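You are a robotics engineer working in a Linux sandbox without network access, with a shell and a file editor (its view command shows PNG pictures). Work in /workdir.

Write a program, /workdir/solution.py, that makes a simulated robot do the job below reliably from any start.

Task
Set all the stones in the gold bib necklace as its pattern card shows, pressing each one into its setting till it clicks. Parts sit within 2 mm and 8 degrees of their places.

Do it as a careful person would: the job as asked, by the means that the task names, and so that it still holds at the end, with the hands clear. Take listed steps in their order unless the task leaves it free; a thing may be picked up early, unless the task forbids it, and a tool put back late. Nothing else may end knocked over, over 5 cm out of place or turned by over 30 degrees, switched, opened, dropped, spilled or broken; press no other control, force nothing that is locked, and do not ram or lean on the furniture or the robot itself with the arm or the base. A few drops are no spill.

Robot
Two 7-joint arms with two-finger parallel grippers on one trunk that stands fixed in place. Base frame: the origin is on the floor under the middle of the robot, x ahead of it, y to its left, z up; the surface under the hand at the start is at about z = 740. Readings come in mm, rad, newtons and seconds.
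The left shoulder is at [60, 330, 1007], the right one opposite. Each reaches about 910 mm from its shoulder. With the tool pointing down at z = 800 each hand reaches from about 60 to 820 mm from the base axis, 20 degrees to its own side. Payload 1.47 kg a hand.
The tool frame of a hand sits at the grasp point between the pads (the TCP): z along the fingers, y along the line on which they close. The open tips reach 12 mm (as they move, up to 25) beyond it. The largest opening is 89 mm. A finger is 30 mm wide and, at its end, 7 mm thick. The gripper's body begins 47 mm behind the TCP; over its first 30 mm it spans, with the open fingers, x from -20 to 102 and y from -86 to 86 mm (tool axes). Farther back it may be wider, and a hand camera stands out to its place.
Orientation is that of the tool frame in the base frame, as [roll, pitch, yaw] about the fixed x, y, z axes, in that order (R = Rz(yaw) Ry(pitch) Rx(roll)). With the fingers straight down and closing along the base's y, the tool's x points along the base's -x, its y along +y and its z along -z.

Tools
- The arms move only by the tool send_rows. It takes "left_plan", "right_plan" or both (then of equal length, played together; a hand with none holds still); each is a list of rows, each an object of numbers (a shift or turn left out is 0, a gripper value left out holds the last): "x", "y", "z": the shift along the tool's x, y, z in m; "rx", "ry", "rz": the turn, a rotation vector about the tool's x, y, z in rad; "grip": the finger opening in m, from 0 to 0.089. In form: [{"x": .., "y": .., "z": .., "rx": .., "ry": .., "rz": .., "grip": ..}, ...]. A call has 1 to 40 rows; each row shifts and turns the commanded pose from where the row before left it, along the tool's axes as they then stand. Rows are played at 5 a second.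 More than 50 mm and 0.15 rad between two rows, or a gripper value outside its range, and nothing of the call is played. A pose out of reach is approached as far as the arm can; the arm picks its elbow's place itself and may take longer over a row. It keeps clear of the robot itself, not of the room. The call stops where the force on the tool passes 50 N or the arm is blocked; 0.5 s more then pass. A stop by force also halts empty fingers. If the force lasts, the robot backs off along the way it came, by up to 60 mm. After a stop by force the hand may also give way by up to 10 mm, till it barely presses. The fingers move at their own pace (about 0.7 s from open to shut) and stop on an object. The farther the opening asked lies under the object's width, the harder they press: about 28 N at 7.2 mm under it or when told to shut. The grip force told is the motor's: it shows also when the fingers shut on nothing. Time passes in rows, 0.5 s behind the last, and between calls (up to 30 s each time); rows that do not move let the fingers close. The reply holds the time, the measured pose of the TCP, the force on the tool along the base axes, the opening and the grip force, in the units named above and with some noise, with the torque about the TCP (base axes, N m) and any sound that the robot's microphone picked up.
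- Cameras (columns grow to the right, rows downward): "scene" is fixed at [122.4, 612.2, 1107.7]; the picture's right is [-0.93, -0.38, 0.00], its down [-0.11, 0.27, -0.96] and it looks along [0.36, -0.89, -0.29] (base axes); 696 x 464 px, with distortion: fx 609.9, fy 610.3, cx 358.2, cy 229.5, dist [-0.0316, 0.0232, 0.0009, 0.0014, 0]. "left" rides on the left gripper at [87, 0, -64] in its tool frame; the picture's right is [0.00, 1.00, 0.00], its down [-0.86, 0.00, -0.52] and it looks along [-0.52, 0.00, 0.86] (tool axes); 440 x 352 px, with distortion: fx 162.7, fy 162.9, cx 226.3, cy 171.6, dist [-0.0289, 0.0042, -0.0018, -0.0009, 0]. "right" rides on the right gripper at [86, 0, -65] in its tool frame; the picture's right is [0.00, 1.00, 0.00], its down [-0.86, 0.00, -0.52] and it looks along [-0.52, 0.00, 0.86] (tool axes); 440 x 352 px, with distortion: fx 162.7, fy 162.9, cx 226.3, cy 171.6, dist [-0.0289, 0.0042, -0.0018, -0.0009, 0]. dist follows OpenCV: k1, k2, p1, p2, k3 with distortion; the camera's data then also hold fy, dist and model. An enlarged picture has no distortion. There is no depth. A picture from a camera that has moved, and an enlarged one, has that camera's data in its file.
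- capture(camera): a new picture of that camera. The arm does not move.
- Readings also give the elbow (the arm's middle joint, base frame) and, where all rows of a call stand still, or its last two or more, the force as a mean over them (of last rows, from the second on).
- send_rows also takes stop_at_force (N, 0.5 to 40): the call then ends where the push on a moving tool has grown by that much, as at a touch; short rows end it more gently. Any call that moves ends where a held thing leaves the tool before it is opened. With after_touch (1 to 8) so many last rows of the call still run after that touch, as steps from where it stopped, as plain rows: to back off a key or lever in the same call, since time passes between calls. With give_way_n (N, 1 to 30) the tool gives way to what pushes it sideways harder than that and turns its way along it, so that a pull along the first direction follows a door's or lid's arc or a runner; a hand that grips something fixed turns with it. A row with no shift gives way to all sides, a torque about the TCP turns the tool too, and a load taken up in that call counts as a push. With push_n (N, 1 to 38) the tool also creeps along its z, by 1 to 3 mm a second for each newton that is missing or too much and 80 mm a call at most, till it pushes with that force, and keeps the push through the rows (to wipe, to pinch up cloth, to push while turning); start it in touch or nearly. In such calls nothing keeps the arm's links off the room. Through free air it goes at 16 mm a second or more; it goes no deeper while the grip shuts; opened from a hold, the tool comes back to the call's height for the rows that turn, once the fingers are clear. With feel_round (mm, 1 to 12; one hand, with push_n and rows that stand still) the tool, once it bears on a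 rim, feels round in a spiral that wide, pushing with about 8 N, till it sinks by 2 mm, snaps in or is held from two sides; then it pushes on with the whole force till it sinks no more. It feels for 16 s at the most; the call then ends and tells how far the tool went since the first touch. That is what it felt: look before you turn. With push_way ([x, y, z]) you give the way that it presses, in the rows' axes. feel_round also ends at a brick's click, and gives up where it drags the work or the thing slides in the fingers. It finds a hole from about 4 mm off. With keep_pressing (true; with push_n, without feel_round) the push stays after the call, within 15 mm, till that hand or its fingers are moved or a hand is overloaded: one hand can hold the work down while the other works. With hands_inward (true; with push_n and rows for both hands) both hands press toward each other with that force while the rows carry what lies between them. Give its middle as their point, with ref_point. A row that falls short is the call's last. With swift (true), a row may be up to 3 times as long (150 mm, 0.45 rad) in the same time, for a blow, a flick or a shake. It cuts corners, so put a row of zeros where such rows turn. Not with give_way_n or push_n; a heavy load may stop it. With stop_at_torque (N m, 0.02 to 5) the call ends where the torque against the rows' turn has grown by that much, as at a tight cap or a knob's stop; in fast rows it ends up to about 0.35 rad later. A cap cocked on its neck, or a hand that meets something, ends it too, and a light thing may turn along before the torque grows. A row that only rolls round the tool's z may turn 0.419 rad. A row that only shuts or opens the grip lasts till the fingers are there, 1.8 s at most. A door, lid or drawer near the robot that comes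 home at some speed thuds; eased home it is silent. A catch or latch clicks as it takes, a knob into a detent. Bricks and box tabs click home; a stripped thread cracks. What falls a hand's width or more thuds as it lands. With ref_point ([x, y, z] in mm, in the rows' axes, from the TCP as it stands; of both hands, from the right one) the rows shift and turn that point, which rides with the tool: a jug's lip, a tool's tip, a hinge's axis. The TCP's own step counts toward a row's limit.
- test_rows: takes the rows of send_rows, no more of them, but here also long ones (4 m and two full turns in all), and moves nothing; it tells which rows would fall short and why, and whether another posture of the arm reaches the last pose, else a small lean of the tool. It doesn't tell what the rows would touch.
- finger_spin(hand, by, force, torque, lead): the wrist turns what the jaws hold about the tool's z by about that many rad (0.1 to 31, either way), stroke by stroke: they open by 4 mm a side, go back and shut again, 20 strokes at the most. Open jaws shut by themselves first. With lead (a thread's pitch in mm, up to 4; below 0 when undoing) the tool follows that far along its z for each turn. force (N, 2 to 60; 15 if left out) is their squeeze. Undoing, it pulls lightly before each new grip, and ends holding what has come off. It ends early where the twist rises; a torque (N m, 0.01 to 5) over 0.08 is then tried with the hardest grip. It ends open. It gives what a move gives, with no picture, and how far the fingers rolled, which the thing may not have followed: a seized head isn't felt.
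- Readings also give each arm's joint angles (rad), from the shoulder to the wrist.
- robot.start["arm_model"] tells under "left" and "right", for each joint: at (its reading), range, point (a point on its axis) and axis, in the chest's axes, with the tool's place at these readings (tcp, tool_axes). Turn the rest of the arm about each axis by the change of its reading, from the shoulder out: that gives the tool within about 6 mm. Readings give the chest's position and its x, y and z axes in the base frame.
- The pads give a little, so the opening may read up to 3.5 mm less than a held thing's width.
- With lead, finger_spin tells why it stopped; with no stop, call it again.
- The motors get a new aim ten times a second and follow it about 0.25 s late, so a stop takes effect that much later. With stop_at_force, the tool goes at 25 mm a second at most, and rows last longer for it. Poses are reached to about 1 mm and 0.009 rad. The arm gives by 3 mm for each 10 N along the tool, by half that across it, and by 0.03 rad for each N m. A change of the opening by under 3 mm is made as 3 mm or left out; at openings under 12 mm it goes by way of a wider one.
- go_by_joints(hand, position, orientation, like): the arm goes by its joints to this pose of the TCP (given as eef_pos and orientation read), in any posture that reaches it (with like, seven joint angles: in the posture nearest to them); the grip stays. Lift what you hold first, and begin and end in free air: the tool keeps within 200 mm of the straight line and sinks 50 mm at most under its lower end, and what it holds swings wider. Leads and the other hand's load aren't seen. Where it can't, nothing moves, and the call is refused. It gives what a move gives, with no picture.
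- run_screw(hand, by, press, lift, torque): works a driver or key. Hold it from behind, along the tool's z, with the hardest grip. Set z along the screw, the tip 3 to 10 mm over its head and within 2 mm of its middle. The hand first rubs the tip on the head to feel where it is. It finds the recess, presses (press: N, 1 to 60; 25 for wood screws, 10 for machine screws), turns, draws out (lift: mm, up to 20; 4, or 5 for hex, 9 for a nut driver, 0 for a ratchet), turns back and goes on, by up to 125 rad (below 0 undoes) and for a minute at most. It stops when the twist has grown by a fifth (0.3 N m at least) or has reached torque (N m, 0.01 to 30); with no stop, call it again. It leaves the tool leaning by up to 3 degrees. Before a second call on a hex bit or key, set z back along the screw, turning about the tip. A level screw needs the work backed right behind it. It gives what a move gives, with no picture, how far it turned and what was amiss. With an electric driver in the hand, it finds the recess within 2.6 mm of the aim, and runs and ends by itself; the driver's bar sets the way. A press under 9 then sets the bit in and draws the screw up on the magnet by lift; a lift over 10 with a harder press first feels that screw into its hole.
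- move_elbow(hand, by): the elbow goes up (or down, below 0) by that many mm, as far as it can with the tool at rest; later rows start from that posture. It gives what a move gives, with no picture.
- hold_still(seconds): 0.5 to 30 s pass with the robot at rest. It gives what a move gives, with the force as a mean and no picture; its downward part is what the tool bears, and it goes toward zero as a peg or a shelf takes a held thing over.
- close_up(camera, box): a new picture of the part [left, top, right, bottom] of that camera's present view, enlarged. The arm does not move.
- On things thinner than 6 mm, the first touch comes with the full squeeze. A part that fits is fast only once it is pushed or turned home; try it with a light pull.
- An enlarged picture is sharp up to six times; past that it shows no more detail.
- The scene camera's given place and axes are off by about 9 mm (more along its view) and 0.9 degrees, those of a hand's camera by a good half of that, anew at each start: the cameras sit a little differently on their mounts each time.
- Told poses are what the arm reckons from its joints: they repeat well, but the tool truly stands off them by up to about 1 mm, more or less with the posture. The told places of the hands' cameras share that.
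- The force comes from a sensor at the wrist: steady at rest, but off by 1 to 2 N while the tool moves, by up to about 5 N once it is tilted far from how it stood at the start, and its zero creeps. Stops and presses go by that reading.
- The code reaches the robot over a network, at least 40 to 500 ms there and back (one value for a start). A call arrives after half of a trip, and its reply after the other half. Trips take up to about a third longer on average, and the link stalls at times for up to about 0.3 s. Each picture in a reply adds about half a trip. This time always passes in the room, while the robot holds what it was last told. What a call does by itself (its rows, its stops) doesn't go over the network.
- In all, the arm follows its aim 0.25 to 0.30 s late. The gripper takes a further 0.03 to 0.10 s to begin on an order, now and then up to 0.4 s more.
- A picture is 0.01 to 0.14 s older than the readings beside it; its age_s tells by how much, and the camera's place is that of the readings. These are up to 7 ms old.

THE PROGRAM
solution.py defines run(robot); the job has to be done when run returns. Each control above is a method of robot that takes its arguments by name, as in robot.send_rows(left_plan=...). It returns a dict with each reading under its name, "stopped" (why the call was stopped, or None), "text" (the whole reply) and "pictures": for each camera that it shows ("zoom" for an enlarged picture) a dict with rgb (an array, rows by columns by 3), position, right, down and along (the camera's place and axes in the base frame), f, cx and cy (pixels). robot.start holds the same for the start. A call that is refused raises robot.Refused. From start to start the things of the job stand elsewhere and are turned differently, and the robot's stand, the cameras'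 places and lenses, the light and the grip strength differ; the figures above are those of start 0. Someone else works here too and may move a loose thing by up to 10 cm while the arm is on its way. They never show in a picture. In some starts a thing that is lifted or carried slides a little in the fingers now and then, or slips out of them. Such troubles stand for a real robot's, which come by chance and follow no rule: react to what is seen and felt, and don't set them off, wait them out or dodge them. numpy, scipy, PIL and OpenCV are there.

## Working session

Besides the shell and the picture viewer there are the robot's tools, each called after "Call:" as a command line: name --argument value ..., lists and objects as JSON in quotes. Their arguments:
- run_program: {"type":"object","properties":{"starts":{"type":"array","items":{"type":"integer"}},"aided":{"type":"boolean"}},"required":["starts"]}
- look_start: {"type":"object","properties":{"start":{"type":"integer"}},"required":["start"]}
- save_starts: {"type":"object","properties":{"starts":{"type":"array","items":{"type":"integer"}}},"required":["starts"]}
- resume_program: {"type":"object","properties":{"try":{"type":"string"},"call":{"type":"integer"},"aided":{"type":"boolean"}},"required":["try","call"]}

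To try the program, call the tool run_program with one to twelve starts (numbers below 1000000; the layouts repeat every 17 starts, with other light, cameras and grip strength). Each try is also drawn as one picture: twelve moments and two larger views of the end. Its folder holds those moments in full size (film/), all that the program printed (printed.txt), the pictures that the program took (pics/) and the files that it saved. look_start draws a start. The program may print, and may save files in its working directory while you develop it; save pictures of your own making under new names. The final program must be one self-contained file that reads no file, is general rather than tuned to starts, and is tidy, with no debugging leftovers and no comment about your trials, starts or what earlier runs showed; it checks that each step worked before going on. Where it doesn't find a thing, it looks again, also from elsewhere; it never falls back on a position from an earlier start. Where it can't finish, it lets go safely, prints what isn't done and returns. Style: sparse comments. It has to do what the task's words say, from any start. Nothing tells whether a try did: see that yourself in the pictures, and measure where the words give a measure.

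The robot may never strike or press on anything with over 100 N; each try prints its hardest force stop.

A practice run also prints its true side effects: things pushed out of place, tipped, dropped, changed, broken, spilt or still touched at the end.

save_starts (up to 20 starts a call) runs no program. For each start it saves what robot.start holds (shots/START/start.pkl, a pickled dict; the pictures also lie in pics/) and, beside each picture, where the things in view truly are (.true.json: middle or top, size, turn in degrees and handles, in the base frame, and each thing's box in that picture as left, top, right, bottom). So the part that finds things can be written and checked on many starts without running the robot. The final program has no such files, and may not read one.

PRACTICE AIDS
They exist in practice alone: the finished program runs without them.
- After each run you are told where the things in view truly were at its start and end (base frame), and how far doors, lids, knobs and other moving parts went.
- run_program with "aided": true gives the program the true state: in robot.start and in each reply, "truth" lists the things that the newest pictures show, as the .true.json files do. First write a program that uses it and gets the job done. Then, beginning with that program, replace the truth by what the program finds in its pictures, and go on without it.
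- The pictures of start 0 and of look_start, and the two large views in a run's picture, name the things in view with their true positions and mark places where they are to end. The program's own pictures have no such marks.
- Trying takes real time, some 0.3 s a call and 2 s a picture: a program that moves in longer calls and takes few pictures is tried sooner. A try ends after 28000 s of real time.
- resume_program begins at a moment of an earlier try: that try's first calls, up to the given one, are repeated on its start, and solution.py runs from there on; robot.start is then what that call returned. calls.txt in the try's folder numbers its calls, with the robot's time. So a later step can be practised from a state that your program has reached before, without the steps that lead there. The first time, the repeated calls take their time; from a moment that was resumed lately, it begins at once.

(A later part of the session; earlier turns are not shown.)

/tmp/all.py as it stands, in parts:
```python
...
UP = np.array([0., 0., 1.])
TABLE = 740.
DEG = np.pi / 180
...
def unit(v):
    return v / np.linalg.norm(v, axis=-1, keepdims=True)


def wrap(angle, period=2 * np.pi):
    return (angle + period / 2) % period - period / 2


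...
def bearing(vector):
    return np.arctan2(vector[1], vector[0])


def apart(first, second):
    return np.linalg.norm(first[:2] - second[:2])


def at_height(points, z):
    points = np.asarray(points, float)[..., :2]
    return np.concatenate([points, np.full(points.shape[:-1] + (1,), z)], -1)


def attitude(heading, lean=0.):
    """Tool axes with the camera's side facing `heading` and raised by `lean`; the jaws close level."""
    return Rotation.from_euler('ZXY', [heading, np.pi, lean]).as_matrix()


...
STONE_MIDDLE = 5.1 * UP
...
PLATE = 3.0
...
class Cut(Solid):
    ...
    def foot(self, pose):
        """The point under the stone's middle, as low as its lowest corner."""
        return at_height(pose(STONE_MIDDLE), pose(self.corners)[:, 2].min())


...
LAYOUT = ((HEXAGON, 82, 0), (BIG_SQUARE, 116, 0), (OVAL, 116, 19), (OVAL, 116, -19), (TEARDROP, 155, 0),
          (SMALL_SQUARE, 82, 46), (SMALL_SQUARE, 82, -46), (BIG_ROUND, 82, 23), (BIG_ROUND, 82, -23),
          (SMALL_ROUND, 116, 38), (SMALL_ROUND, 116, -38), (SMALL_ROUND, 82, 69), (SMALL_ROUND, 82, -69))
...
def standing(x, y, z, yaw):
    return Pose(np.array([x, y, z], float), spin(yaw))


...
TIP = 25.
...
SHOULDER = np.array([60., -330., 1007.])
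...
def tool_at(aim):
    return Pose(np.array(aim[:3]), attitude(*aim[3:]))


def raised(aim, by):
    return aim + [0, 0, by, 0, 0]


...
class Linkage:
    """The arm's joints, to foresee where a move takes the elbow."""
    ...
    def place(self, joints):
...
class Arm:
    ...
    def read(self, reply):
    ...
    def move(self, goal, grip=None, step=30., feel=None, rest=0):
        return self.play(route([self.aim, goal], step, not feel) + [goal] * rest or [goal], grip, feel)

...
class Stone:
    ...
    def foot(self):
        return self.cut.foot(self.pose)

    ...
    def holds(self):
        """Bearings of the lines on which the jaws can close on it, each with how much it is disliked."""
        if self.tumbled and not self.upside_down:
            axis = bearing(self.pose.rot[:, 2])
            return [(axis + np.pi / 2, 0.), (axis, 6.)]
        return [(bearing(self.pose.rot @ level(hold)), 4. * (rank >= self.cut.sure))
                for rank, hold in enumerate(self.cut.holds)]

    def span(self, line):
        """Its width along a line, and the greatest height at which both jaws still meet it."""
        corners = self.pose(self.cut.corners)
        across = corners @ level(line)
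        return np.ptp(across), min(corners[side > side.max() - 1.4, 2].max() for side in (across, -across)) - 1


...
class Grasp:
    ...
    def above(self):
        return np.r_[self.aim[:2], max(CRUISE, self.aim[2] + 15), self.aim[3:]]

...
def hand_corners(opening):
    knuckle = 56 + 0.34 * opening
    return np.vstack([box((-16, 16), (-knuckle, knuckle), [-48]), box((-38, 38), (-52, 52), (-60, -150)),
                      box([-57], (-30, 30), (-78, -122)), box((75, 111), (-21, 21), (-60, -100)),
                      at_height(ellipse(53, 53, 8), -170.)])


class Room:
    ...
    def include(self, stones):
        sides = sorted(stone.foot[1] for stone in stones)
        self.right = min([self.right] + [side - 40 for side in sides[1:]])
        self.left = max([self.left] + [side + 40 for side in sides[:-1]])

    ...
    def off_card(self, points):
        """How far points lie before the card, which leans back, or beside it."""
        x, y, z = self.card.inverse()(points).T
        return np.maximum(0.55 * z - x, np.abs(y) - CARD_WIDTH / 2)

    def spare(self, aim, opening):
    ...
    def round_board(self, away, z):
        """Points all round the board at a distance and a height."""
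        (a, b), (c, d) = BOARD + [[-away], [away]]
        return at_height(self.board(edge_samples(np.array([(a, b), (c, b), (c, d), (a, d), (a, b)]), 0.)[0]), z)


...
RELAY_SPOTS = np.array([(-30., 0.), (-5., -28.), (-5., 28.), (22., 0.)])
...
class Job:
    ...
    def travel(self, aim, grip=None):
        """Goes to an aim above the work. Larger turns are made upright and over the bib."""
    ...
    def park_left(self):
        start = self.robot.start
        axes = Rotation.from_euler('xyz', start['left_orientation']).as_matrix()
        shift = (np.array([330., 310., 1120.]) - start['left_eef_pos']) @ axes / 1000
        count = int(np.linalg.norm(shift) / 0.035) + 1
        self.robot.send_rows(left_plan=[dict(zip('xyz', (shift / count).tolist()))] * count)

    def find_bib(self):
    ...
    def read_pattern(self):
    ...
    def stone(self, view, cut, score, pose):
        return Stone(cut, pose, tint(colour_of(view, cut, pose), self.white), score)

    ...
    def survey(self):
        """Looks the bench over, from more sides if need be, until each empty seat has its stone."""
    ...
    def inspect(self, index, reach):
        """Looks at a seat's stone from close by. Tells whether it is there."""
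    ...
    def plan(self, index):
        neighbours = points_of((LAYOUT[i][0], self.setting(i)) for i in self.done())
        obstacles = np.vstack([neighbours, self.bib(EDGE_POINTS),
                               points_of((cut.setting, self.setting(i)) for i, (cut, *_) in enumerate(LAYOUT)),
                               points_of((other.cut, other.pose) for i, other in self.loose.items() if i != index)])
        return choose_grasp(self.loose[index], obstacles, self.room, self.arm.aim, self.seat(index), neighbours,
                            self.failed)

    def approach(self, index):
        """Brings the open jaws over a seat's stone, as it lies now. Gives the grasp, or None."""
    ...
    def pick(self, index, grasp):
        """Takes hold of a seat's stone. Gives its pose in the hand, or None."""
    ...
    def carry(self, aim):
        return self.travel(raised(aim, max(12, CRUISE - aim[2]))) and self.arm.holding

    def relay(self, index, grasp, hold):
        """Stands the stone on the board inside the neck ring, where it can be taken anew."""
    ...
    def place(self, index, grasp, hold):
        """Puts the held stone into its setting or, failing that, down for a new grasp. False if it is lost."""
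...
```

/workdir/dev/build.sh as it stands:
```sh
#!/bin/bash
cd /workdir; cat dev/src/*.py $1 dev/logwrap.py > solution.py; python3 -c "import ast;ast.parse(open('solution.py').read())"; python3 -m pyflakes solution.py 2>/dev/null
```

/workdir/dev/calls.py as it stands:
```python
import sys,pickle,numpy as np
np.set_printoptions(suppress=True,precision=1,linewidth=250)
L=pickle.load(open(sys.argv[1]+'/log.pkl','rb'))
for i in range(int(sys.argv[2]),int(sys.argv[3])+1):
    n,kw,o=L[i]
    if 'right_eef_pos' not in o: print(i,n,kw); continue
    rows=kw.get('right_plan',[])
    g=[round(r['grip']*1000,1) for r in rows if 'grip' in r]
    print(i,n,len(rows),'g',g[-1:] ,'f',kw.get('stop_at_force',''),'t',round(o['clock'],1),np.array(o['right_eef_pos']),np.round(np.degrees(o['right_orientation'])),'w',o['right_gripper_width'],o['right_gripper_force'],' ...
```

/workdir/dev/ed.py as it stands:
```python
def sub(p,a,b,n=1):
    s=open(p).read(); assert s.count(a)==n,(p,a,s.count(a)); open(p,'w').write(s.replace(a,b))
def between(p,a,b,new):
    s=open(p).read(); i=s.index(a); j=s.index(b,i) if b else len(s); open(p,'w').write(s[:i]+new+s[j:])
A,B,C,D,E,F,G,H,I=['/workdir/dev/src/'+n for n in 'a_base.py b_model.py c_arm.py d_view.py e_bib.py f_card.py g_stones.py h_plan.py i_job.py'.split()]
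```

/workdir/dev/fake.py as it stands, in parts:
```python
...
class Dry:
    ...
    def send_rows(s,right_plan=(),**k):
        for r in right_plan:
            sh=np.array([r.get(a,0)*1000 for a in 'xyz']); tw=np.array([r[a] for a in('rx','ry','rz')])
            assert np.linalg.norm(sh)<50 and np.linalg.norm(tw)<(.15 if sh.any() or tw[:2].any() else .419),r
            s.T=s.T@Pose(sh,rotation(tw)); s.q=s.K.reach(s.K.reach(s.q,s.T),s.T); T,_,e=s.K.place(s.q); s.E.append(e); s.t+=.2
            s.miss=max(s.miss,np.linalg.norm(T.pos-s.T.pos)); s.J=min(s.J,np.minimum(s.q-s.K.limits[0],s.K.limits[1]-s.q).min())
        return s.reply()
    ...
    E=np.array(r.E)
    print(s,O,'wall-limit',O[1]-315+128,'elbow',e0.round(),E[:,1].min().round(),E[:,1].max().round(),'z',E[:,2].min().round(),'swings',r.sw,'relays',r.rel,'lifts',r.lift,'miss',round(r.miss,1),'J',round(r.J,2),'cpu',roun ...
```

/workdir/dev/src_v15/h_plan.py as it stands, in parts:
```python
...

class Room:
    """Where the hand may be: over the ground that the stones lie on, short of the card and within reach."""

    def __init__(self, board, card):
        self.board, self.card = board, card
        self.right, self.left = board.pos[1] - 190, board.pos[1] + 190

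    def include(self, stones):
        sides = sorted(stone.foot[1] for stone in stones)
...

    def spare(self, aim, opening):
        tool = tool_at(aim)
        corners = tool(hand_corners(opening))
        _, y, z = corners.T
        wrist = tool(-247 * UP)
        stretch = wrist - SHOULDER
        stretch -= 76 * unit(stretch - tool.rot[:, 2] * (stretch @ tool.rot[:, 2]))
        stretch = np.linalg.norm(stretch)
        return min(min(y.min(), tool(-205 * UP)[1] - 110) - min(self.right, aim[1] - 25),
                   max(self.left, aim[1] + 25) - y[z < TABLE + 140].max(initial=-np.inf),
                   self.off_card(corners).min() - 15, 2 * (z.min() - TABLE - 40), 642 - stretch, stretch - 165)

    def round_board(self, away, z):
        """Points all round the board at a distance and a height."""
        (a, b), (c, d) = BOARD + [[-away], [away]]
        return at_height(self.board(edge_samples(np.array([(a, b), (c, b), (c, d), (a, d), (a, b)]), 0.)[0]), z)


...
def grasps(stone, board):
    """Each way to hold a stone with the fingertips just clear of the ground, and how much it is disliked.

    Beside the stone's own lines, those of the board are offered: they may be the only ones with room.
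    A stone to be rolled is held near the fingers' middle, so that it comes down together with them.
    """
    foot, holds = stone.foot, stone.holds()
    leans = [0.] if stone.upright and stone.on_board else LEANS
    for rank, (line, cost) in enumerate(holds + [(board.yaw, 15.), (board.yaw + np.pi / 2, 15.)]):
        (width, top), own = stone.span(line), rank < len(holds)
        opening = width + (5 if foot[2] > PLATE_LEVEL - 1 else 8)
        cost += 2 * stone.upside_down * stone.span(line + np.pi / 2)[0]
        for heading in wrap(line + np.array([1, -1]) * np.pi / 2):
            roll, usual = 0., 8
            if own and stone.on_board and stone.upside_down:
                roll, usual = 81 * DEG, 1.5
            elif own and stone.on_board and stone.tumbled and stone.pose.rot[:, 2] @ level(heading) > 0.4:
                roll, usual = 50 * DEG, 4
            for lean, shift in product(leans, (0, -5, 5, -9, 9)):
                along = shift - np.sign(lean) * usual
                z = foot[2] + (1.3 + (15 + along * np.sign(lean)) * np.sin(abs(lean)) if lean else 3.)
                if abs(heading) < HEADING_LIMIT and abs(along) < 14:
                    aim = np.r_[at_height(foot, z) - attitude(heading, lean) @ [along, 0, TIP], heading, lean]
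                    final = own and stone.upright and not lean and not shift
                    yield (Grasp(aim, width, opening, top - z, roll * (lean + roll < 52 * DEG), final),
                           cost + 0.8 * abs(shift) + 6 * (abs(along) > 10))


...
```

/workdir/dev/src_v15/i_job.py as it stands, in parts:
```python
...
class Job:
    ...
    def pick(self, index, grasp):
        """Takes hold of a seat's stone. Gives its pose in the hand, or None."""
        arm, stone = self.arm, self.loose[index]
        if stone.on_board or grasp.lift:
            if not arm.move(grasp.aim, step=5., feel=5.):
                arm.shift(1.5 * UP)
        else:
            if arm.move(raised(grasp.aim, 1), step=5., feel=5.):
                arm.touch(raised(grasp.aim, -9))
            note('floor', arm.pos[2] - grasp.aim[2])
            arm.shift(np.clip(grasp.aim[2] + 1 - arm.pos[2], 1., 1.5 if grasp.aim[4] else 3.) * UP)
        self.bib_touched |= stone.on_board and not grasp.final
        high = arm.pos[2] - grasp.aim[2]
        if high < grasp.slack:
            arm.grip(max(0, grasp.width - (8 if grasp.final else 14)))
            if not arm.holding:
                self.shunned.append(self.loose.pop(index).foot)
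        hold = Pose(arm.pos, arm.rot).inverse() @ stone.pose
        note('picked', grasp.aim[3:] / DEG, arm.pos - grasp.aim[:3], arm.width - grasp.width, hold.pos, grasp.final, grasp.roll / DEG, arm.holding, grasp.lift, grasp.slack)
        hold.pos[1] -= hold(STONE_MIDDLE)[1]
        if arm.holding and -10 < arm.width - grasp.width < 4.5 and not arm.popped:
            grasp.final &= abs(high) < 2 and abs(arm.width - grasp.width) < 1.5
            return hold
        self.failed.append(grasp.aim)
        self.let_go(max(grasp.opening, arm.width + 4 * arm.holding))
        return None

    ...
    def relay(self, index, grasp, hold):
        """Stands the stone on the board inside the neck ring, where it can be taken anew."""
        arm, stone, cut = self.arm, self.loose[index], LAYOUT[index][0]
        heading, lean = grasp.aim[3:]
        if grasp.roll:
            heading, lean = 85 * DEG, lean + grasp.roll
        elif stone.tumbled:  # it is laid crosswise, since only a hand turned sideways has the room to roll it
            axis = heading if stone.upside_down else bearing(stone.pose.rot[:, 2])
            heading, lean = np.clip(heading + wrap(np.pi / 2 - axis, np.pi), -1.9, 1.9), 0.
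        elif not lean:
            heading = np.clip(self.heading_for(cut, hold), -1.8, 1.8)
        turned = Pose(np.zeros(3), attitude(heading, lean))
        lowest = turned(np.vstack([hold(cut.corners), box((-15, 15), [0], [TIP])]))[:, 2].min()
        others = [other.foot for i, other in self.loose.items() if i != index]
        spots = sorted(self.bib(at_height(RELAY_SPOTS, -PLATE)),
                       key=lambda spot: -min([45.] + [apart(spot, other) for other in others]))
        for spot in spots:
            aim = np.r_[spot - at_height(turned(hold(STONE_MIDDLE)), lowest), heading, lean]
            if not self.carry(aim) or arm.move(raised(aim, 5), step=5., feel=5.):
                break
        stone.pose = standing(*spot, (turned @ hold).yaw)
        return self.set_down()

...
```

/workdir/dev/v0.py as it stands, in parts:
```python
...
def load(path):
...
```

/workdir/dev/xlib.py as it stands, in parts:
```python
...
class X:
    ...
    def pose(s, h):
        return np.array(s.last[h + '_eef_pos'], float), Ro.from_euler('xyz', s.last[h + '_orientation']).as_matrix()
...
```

```bash
cd /workdir; python3 - <<'EOF'
import pickle,numpy as np
np.set_printoptions(suppress=True,precision=2,linewidth=250)
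R=pickle.load(open('/tmp/elbows.pkl','rb'))
for lo,hi in ((-9,.2),(.2,.4),(.4,.5),(.5,.6),(.6,.7),(.7,.8),(.8,1.0)):
    S=[r for r in R if lo<=r[5][:,3].min()<hi]
    print(lo,hi,len(S),'normal',sum(r[0][:3]=='012' for r in S),'dev',np.sort([round(r[3]) for r in S])[::-1][:10])
for r in R:
    if r[5][:,3].min()<.62 and r[2]>5: print(r[0],r[1],r[2],round(r[3]),r[4],r[5][-1],r[8].round())
print()
for r in R:
    if 10<r[3]<45: print(r[0],r[1],r[2],round(r[3]),r[4],r[5][-1],r[6])
EOF
grep -l "leant" runs/01[2-5]*/calls.txt runs/01[2-5]*/printed.txt 2>/dev/null | head; python3 dev/calls.py runs/012_start103 259 268
```

```text
-9 0.2 6 normal 3 dev [359 278 202 146  64  58]
0.2 0.4 7 normal 3 dev [206  25  13   8   7   6   2]
0.4 0.5 10 normal 3 dev [29 20  3  2  2  2  1  1  1  0]
0.5 0.6 5 normal 4 dev [61  5  2  2  1]
0.6 0.7 25 normal 9 dev [7 5 5 4 4 4 4 3 3 3]
0.7 0.8 65 normal 17 dev [7 5 5 5 5 4 4 3 3 3]
0.8 1.0 153 normal 42 dev [7 6 6 5 5 5 5 5 4 4]
012_start101 351 13 3 [-0.14  0.41 -0.03  2.1  -0.23  0.72 -0.97] [ 0.17  1.19  0.06  0.61 -0.18  1.47 -0.75] [ 346. -276. 1071.]
012_start101 380 21 5 [ 0.21  0.48 -0.04  1.64  0.02  1.02  0.13] [ 0.38  1.26 -0.11  0.59  0.53  1.09  1.96] [ 337. -226. 1041.]
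012_start101 383 8 2 [ 0.38  1.26 -0.1   0.59  0.52  1.09  1.97] [ 0.38  1.32 -0.09  0.59  0.53  1.04  1.95] [ 338. -225. 1026.]
012_start101 387 11 1 [ 0.38  1.34 -0.09  0.56  0.52  1.04  1.95] [ 0.1   0.86 -0.1   1.29  0.61  0.97  1.5 ] [ 315. -311. 1159.]
012_start101 445 12 61 [-0.17  0.82  0.05  1.42 -0.46  0.99 -1.2 ] [ 0.24  1.13  0.04  0.74 -0.33  1.45 -1.  ] [ 347. -255. 1025.]
012_start101 449 12 2 [ 0.25  1.27  0.03  0.48 -0.33  1.56 -1.05] [ 0.15  0.96  0.    1.05 -0.    1.14 -0.01] [ 326. -288. 1134.]
012_start103 165 23 4 [ 0.31  1.25 -0.61  0.65  0.77  1.75  0.43] [ 0.17  0.58 -0.13  1.87  1.44  0.74 -2.14] [ 263. -299. 1222.]
012_start103 257 10 5 [-0.02  0.56  0.01  1.87 -0.51  0.79 -1.16] [ 0.3   1.21  0.08  0.6  -0.4   1.47 -1.14] [ 337. -240. 1067.]
012_start103 374 13 58 [ 0.21  0.44 -0.23  2.1  -0.41  0.66 -1.21] [ 0.36  1.54 -0.22  0.01 -0.1   1.71 -1.26] [ 340. -231. 1023.]
012_start103 436 10 6 [ 0.21  0.76 -0.25  1.54  0.04  0.96 -0.96] [ 0.29  1.29 -0.16  0.42  0.04  1.56 -0.72] [ 347. -257. 1033.]
012_start103 440 8 1 [ 0.28  1.3  -0.16  0.41  0.04  1.56 -0.73] [ 0.32  1.03 -0.2   0.92  0.19  1.2  -0.42] [ 327. -253. 1113.]
012_start103 553 9 1 [ 0.43  1.35 -0.9   0.45  0.74  1.61 -0.87] [ 0.63  1.24 -1.01  0.89  0.95  1.39 -0.27] [ 317. -197. 1078.]
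013_start120 606 8 2 [ 0.17  1.3  -0.07  0.43 -0.25  1.82 -0.7 ] [ 0.16  1.3  -0.06  0.55 -0.26  1.71 -0.66] [ 353. -284. 1034.]
013_start120 611 19 0 [ 0.17  1.3  -0.11  0.44 -0.23  1.81 -0.7 ] [ 0.4  -0.08 -0.08  2.18 -0.29  0.53  0.48] [  88. -323. 1303.]
013_start125 403 20 2 [ 0.1  -0.14  0.01  2.26 -0.11  0.49  0.19] [ 0.22  1.32  0.1   0.4  -0.1   1.43 -0.65] [ 349. -262. 1032.]
013_start125 405 22 3 [ 0.21  1.31  0.1   0.41 -0.1   1.43 -0.65] [ 0.1   1.19 -0.02  0.71  0.58  1.19  1.55] [ 350. -299. 1065.]
014_start152 454 21 1 [ 0.92  0.7  -0.95  1.62  0.61  1.15 -0.09] [ 0.57  1.33 -0.81  0.61  1.23  1.24  1.83] [ 327. -204. 1042.]
014_start152 457 8 2 [ 0.55  1.34 -0.76  0.57  1.18  1.23  1.85] [ 0.54  1.4  -0.75  0.56  1.19  1.18  1.83] [ 332. -209. 1018.]
015_start155 344 16 7 [ 0.4   0.85 -0.5   1.54  0.41  0.72  0.32] [ 0.47  1.33 -0.31  0.38  0.3   1.45  0.5 ] [ 330. -207. 1036.]
015_start155 349 11 2 [ 0.45  1.3  -0.17  0.42  0.17  1.42  0.53] [ 0.84 -0.07 -0.49  2.15 -0.41  0.58  0.65] [  94. -326. 1303.]
015_start155 548 12 13 [ 0.74  0.63 -0.78  2.    0.4   0.8  -1.28] [ 0.33  1.36 -0.47  0.33  0.33  1.6  -0.84] [ 346. -250. 1035.]
015_start155 554 9 20 [ 0.32  1.31 -0.33  0.4   0.19  1.56 -0.82] [ 0.57  1.17 -0.8   0.89  0.74  1.32 -0.29] [ 322. -225. 1101.]
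015_start155 668 8 3 [-0.03  0.73  0.06  1.55 -0.24  0.95 -0.98] [ 0.23  1.2   0.09  0.6  -0.22  1.46 -0.84] [ 344. -259. 1063.]
015_start160 651 14 206 [ 0.03  0.3   0.08  1.9  -0.03  0.94  0.12] [-0.22  1.24  0.14  0.55  0.22  1.74  0.76] [ 233. -501. 1179.]

012_start103 549 3 25 [ 0.65  1.34 -1.24  0.82  1.03  1.58 -1.06] [ 0.43  1.39 -1.05  0.41  0.9   1.66 -0.87] [ 0.34  1.41 -0.85  0.27  0.71  1.67 -0.81]
013_start119 410 25 12 [ 0.43  0.4   0.2   2.12 -0.98  1.18  2.51] [ 0.   -0.84  0.51  2.69  0.22  0.73  0.32] [ 0.05 -0.83  0.47  2.7   0.16  0.72  0.37]
013_start120 605 5 29 [ 0.02  0.76  0.03  1.37 -0.16  1.14 -0.7 ] [ 0.18  1.21 -0.13  0.61 -0.21  1.74 -0.68] [ 0.17  1.3  -0.07  0.43 -0.25  1.82 -0.7 ]
013_start122 11 11 11 [ 0.65  0.08 -0.52  2.33  0.06  0.74  0.09] [ 0.87  0.29 -0.68  2.12  0.25  0.81  1.6 ] [ 0.97  0.31 -0.79  2.12  0.3   0.82  1.57]
014_start136 49 20 12 [-0.09  0.12  0.32  2.4  -0.55  0.79 -0.92] [ 0.1  -0.81  0.42  2.7   0.09  0.72  0.43] [ 0.05 -0.83  0.47  2.7   0.16  0.72  0.38]
014_start136 255 12 11 [ 0.02  0.5   0.65  1.97 -0.42  0.81  0.8 ] [-0.   -0.85  0.51  2.7   0.22  0.72  0.33] [ 0.04 -0.83  0.48  2.7   0.16  0.72  0.37]
014_start139 292 5 11 [ 0.62  0.12 -0.47  2.48  0.1   0.55  1.64] [ 0.62  0.06 -0.48  2.44  0.05  0.63  1.68] [ 0.62  0.1  -0.47  2.46  0.07  0.59  1.66]
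014_start142 4 25 22 [ 0.09 -0.84  0.15  2.56  0.11  1.41 -2.97] [-0.31 -0.78  0.61  2.53  0.4   0.79  0.05] [-0.22 -0.73  0.54  2.54  0.3   0.77  0.13]
014_start144 364 5 10 [ 0.4   0.17 -0.04  2.38  0.02  0.57  0.34] [ 0.4   0.12 -0.04  2.35  0.01  0.65  0.34] [ 0.39  0.16 -0.03  2.37  0.02  0.62  0.34]
015_start155 548 12 13 [ 0.74  0.63 -0.78  2.    0.4   0.8  -1.28] [ 0.33  1.36 -0.47  0.33  0.33  1.6  -0.84] [ 0.36  1.32 -0.52  0.41  0.37  1.57 -0.86]
015_start155 554 9 20 [ 0.32  1.31 -0.33  0.4   0.19  1.56 -0.82] [ 0.57  1.17 -0.8   0.89  0.74  1.32 -0.29] [ 0.48  1.1  -0.56  0.9   0.52  1.26 -0.22]
259 go_by_joints: 0 g [] f  t 476.5 [ 737.  -181.9  812.6] [-180.   20.   88.] w 22.5 27.1 F [0.1 0.  0.2]  
260 send_rows: 2 g [] f  t 479.8 [ 738.  -175.8  812.4] [-180.   20.   88.] w 22.5 26.6 F [ 0.3  0.2 -0.1]  
261 send_rows: 4 g [] f 5.0 t 481.4 [ 740.4 -174.8  793.6] [180.  20.  88.] w 22.5 27.0 F [0.1 0.  0.3]  
262 send_rows: 40 g [] f 3.0 t 483.9 [ 740.4 -174.7  789.3] [180.  20.  88.] w 21.5 26.2 F [0.3 0.  0.7] stopped in row 9 (right hand): the force on the tool changed by as muc 
263 send_rows: 1 g [27.5] f  t 485.1 [ 740.3 -174.6  789.2] [180.  20.  88.] w 27.5 0.0 F [ 0.3 -0.1  0.3]  
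264 send_rows: 1 g [] f  t 486.5 [ 739.7 -174.6  813.6] [180.  20.  88.] w 27.5 0.1 F [ 0.6 -0.3  0.2]  
265 go_by_joints: 0 g [] f  t 488.5 [ 739.3 -174.4  814.4] [180.  20.  88.] w 27.5 0.2 F [0.3 0.4 0.2]  
266 send_rows: 4 g [24.0] f  t 490.1 [ 701.9 -174.9  813.6] [180.   0.  89.] w 23.5 0.0 F [0. 0. 0.]  
267 go_by_joints: 0 g [] f  t 491.4 [ 703.1 -174.9  812.7] [-180.    0.   88.] w 23.5 0.1 F [ 0.1 -0.1  0.3]  
268 go_by_joints: 0 g [] f  t 492.8 [ 702.8 -174.6  813.2] [-180.    0.   88.] w 23.5 0.1 F [-0.1  0.  -0.1]  
```

```bash
cd /workdir; cat > dev/t18.py <<'EOF'
exec(open('dev/off.py').read())
R=pickle.load(open('/tmp/elbows.pkl','rb')); K=Linkage(pickle.load(open('shots/0/start.pkl','rb')))
def stretch(tool):
    s=tool(-247*UP)-SHOULDER; s=s-76*unit(s-tool.rot[:,2]*(s@tool.rot[:,2])); return np.linalg.norm(s)
X=np.array([(r[6][3],stretch(K.place(r[6])[0]),abs(r[6][2]),abs(r[6][4]),r[6][5]) for r in R if r[6][3]<1.3])
for lo in np.arange(.3,1.3,.1):
    S=X[(X[:,0]>=lo)&(X[:,0]<lo+.1)]; print(round(lo,1),len(S),np.percentile(S[:,1],[0,25,50,75,100]).round())
print(K.points, K.axes, K.zero,K.tool.pos)
r=[r for r in R if r[0]=='015_start160' and r[1]==651][0]
for q in r[5]: print(q.round(2),stretch(K.place(q)[0]).round())
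EOF
python3 dev/t18.py
```

```text
0.3 5 [648. 648. 649. 649. 649.]
0.4 5 [649. 649. 649. 649. 649.]
0.5 5 [645. 646. 646. 646. 647.]
0.6 13 [641. 642. 642. 643. 645.]
0.7 35 [633. 635. 637. 638. 640.]
0.8 43 [623. 631. 633. 635. 636.]
0.9 62 [614. 621. 623. 625. 628.]
1.0 99 [603. 612. 614. 616. 620.]
1.1 138 [590. 598. 600. 605. 610.]
1.2 88 [579. 586. 589. 592. 598.]
[[  60.1 -329.9 1006.9]
 [  60.1 -329.9 1006.9]
 [ -45.  -162.7 1223.3]
 [  -3.6 -175.1 1253. ]
 [ 300.7 -327.4 1339.7]
 [ 300.7 -327.4 1339.7]
 [ 365.4 -367.  1242.5]] [[ 0.     0.     1.   ]
 [ 0.847  0.532  0.   ]
 [-0.359  0.571  0.739]
 [ 0.498  0.786 -0.366]
 [ 0.853 -0.52   0.042]
 [ 0.521  0.854 -0.001]
 [-0.002  0.001 -1.   ]] [-1.01  -0.74   0.574  2.179  0.374  1.615  2.594] [ 365.2 -366.9 1092.7]
[ 0.03  0.3   0.08  1.9  -0.03  0.94  0.12] 475.0
[ 0.03  0.33  0.08  1.92 -0.03  0.89  0.13] 471.0
[ 0.03  0.38  0.08  1.95 -0.04  0.81  0.13] 464.0
[ 0.03  0.42  0.08  1.96 -0.04  0.76  0.13] 462.0
[ 0.05  0.41  0.05  1.96 -0.03  0.76  0.27] 462.0
[0.1  0.41 0.   1.96 0.   0.76 0.56] 462.0
[ 0.15  0.41 -0.05  1.96  0.03  0.76  0.85] 462.0
[ 0.17  0.41 -0.08  1.96  0.05  0.76  0.98] 462.0
[ 0.14  0.45 -0.06  1.91  0.08  0.81  0.93] 474.0
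[ 0.06  0.54 -0.04  1.75  0.16  0.94  0.83] 507.0
[-0.03  0.68 -0.02  1.51  0.23  1.14  0.75] 551.0
[-0.11  0.87  0.    1.19  0.28  1.37  0.71] 598.0
[-0.17  1.1   0.03  0.8   0.3   1.61  0.71] 636.0
[-0.19  1.33  0.05  0.38  0.3   1.82  0.76] 649.0
[-0.22  1.24  0.14  0.55  0.22  1.74  0.76] 647.0
```

```bash
cd /workdir; python3 - <<'EOF'
exec(open('dev/ed.py').read())
sub(H,"642 - stretch, stretch - 165)","6 * (641 - stretch), stretch - 165)")
sub(H,"(0, -5, 5, -9, 9)","(0, -5, 5, -9, 9, -11.5, 11.5)")
sub(I,"        if high < grasp.slack:","        if high < max(grasp.slack, 1.5):")
sub(I,"heading, lean = np.clip(heading + wrap(np.pi / 2 - axis, np.pi), -1.9, 1.9), 0.","""heading, lean = heading + wrap(np.pi / 2 - axis, np.pi), 0.
            heading -= np.pi * np.sign(heading) * (abs(heading) > 1.8)""")
between(I,"        others = [other.foot for i, other","        stone.pose = standing(",'''        offset = np.r_[at_height(turned(hold(STONE_MIDDLE)), lowest), -heading, -lean]
        others = [other.foot for i, other in self.loose.items() if i != index]
        spots = sorted(self.bib(at_height(RELAY_SPOTS + [0, 20 * (lean > 52 * DEG)], -PLATE)),
                       key=lambda spot: -min([45.] + [apart(spot, other) for other in others])
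                       - min(0, self.room.in_reach(np.r_[spot, 0, 0] - offset)))
        for spot in spots:
            aim = np.r_[spot, 0, 0] - offset
            if not self.carry(aim) or arm.move(raised(aim, 5), step=5., feel=5.):
                break
''')
between(H,"    def spare(self, aim, opening):","    def round_board(",'''    def spare(self, aim, opening):
        tool = tool_at(aim)
        corners = tool(hand_corners(opening))
        _, y, z = corners.T
        return min(min(y.min(), tool(-205 * UP)[1] - 110) - min(self.right, aim[1] - 25),
                   max(self.left, aim[1] + 25) - y[z < TABLE + 140].max(initial=-np.inf),
                   self.off_card(corners).min() - 15, 2 * (z.min() - TABLE - 40), spare_reach(aim))

''')
sub(H,"class Room:",'''def spare_reach(aim):
    """Below 0 where the arm would be folded tight or, which weighs more, stretched straight."""
    tool = tool_at(aim)
    wrist, along = tool(-247 * UP) - SHOULDER, tool.rot[:, 2]
    stretch = np.linalg.norm(wrist - 76 * unit(wrist - along * (wrist @ along)))
    return min(6 * (641 - stretch), stretch - 165)


class Room:''')
sub(I,"self.room.in_reach(","spare_reach(")
p='dev/fake.py'
sub(p,"s.miss=max(s.miss","s.q4=min(s.q4,s.q[3]); s.miss=max(s.miss")
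sub(p,"s.J=9;","s.J=s.q4=9;")
sub(p,"'J',round(r.J,2),","'J',round(r.J,2),'q4',round(r.q4,2),")
EOF
cat > dev/x3.py <<'EOF'


def _grab(job, index, heading, lean, along, clear, roll):
    for k in range(3):
        s = job.loose[index]; w = s.span(heading + np.pi / 2)[0]
        z = s.foot[2] + (clear + (15 + along * np.sign(lean)) * np.sin(abs(lean)) if lean else 3.)
        g = Grasp(np.r_[at_height(s.foot, z) - attitude(heading, lean) @ [along, 0, TIP], heading, lean], w, w + 8, 5., roll, False)
        job.travel(g.above(), g.opening)
        if k == 1: break
        job.inspect(index, 12)
    hold = job.pick(index, g)
    if index not in job.loose: job.loose[index] = s
    if hold: job.relay(index, g, hold)
    return bool(hold)

def _see(job, index):
    job.failed = [np.zeros(5)]
    s = job.loose[index]
    job.travel(np.r_[at_height(s.foot, 830) - [20, 0, 0], 0, 0], 50)
    ok = job.inspect(index, 28)
    job.failed = []; job.shunned = []
    if not ok:
        del job.loose[index]; job.survey()
    return job.loose[index]

def _work(job):
    job.park_left(); job.find_bib(); job.read_pattern(); job.survey()
    job.room.include(job.loose.values())
    job.arm.linkage.elbow_limit = min(job.arm.linkage.elbow_limit, job.room.right + 150)
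    key = int(round(job.bib.pos[0] / 10)), int(round(job.bib.pos[1] / 10))
    index = {52: 4, 62: 7, 67: 2 if job.bib.pos[1] < -200 else 4}.get(int(round((job.bib.pos[0] - 20) / 50) * 5 + 2), 9)
    variants = [(1.5, 1.3, 58), (-1., 0.7, 51), (-1., 0.7, 58), (1.5, 1.3, 62), (0., 0.9, 55)]
    n = 0
    g = job.approach(index); g.final = False; job.relay(index, g, job.pick(index, g))
    for step in range(48):
        s = _see(job, index)
        axis = bearing(s.pose.rot[:, 2])
        if step and trial: print(LAYOUT[index][0].name, trial, round(s.pose.tilt / DEG))
        trial = None
        if not s.on_board:
            g = job.approach(index); h = g and job.pick(index, g)
            if h: g.final = False; job.relay(index, g, h)
        elif s.upside_down:
            g = job.plan(index)
            along, clear, lean = trial = variants[n % len(variants)]
            if _grab(job, index, g.aim[3], -30 * DEG, along, clear, (lean + 30) * DEG): n += 1
            else: trial = trial + ('MISS',)
        elif s.tumbled:
            heading = wrap(axis + np.pi)
            if abs(heading) < 1.9:
                _grab(job, index, heading, -20 * DEG, 4, 1.3, 62 * DEG)
            else:
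                _grab(job, index, axis, 0., 0, 0, 0.)
        else:
            g = job.plan(index); line = s.holds()[-1][0]
            _grab(job, index, wrap(line + np.pi / 2, np.pi), -30 * DEG, 8, 1.3, 88 * DEG)
Job.work = _work
EOF
(OMP_NUM_THREADS=1 timeout 560 python3 dev/fake.py > /tmp/f0.txt 2>&1 &) ; T=1 OMP_NUM_THREADS=1 timeout 560 python3 dev/fake.py > /tmp/f1.txt 2>&1; cat /tmp/f0.txt /tmp/f1.txt; dev/build.sh dev/x3.py
```

```text
0 [ 520 -175] wall-limit -362 elbow -324.0 -346.0 -210.0 z 1226.0 swings 20 relays 10 lifts 0 miss 0.0 J 0.22 q4 2.05 cpu 9
1 [ 720 -175] wall-limit -362 elbow -324.0 -323.0 -176.0 z 1096.0 swings 7 relays 10 lifts 0 miss 0.0 J 0.16 q4 0.99 cpu 8
2 [ 720 -175] wall-limit -362 elbow -334.0 -328.0 -135.0 z 1072.0 swings 4 relays 10 lifts 0 miss 0.0 J 0.11 q4 0.86 cpu 6
3 [ 620 -275] wall-limit -462 elbow -334.0 -354.0 -236.0 z 1216.0 swings 10 relays 10 lifts 0 miss 0.0 J 0.12 q4 1.76 cpu 7
4 [ 720 -175] wall-limit -362 elbow -320.0 -329.0 -180.0 z 1070.0 swings 7 relays 10 lifts 0 miss 0.0 J 0.14 q4 0.79 cpu 7
5 [ 720 -175] wall-limit -362 elbow -318.0 -325.0 -171.0 z 1108.0 swings 6 relays 10 lifts 0 miss 0.0 J 0.23 q4 1.03 cpu 8
6 [ 720 -275] wall-limit -462 elbow -328.0 -394.0 -243.0 z 1136.0 swings 5 relays 10 lifts 0 miss 0.0 J 0.38 q4 1.19 cpu 8
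7 [ 720 -275] wall-limit -462 elbow -334.0 -382.0 -210.0 z 1141.0 swings 7 relays 10 lifts 0 miss 0.0 J 0.28 q4 1.23 cpu 8
8 [ 620 -175] wall-limit -362 elbow -321.0 -343.0 -152.0 z 1149.0 swings 13 relays 10 lifts 0 miss 0.0 J 0.08 q4 1.35 cpu 7
9 [ 670 -225] wall-limit -412 elbow -326.0 -338.0 -148.0 z 1144.0 swings 9 relays 10 lifts 0 miss 0.0 J 0.17 q4 1.39 cpu 7
10 [ 670 -175] wall-limit -362 elbow -332.0 -336.0 -131.0 z 1126.0 swings 9 relays 10 lifts 0 miss 0.0 J 0.07 q4 1.24 cpu 9
11 [ 670 -175] wall-limit -362 elbow -333.0 -334.0 -172.0 z 1124.0 swings 7 relays 10 lifts 0 miss 0.0 J 0.19 q4 1.08 cpu 7
12 [ 720 -175] wall-limit -362 elbow -318.0 -325.0 -180.0 z 1070.0 swings 7 relays 10 lifts 0 miss 0.0 J -0.41 q4 0.83 cpu 7
13 [ 670 -225] wall-limit -412 elbow -334.0 -378.0 -147.0 z 1143.0 swings 9 relays 10 lifts 0 miss 0.0 J 0.05 q4 1.34 cpu 8
14 [ 670 -275] wall-limit -462 elbow -327.0 -386.0 -219.0 z 1189.0 swings 10 relays 10 lifts 0 miss 0.0 J 0.31 q4 1.49 cpu 8
15 [ 520 -175] wall-limit -362 elbow -318.0 -337.0 -205.0 z 1206.0 swings 22 relays 10 lifts 0 miss 0.0 J 0.11 q4 1.92 cpu 8
16 [ 770 -225] wall-limit -412 elbow -325.0 -301.0 -141.0 z 1032.0 swings 5 relays 10 lifts 0 miss 0.0 J 0.11 q4 0.65 cpu 8
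0 [ 520 -175] wall-limit -362 elbow -324.0 -348.0 -215.0 z 1228.0 swings 30 relays 17 lifts 0 miss 0.0 J 0.34 q4 2.0 cpu 11
1 [ 720 -175] wall-limit -362 elbow -324.0 -323.0 -144.0 z 1080.0 swings 12 relays 14 lifts 0 miss 0.0 J 0.16 q4 0.9 cpu 10
2 [ 720 -175] wall-limit -362 elbow -334.0 -328.0 -136.0 z 1074.0 swings 4 relays 17 lifts 0 miss 0.0 J 0.11 q4 0.86 cpu 9
3 [ 620 -275] wall-limit -462 elbow -334.0 -357.0 -163.0 z 1197.0 swings 16 relays 15 lifts 0 miss 0.0 J 0.07 q4 1.76 cpu 9
4 [ 720 -175] wall-limit -362 elbow -320.0 -331.0 -138.0 z 1063.0 swings 13 relays 16 lifts 0 miss 0.0 J 0.14 q4 0.77 cpu 10
5 [ 720 -175] wall-limit -362 elbow -318.0 -328.0 -135.0 z 1091.0 swings 11 relays 15 lifts 0 miss 0.0 J 0.11 q4 0.9 cpu 11
6 [ 720 -275] wall-limit -462 elbow -328.0 -380.0 -143.0 z 1126.0 swings 9 relays 17 lifts 0 miss 0.0 J 0.16 q4 1.19 cpu 11
7 [ 720 -275] wall-limit -462 elbow -334.0 -372.0 -142.0 z 1118.0 swings 7 relays 15 lifts 0 miss 0.0 J 0.19 q4 1.18 cpu 10
8 [ 620 -175] wall-limit -362 elbow -321.0 -343.0 -167.0 z 1156.0 swings 11 relays 15 lifts 0 miss 0.0 J 0.13 q4 1.36 cpu 9
9 [ 670 -225] wall-limit -412 elbow -326.0 -340.0 -177.0 z 1159.0 swings 11 relays 15 lifts 0 miss 0.0 J 0.21 q4 1.41 cpu 9
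10 [ 670 -175] wall-limit -362 elbow -332.0 -336.0 -127.0 z 1128.0 swings 9 relays 17 lifts 0 miss 0.0 J 0.1 q4 1.24 cpu 9
11 [ 670 -175] wall-limit -362 elbow -333.0 -333.0 -126.0 z 1114.0 swings 12 relays 16 lifts 0 miss 0.0 J 0.05 q4 1.08 cpu 10
12 [ 720 -175] wall-limit -362 elbow -318.0 -321.0 -122.0 z 1057.0 swings 12 relays 15 lifts 0 miss 0.0 J -0.41 q4 0.8 cpu 10
13 [ 670 -225] wall-limit -412 elbow -334.0 -378.0 -152.0 z 1140.0 swings 12 relays 14 lifts 0 miss 0.0 J 0.08 q4 1.34 cpu 8
14 [ 670 -275] wall-limit -462 elbow -327.0 -364.0 -152.0 z 1170.0 swings 11 relays 17 lifts 0 miss 0.0 J 0.12 q4 1.48 cpu 8
15 [ 520 -175] wall-limit -362 elbow -318.0 -342.0 -217.0 z 1206.0 swings 21 relays 17 lifts 0 miss 0.0 J 0.11 q4 1.94 cpu 9
16 [ 770 -225] wall-limit -412 elbow -325.0 -336.0 -137.0 z 1031.0 swings 5 relays 15 lifts 0 miss 0.0 J 0.11 q4 0.65 cpu 8
```

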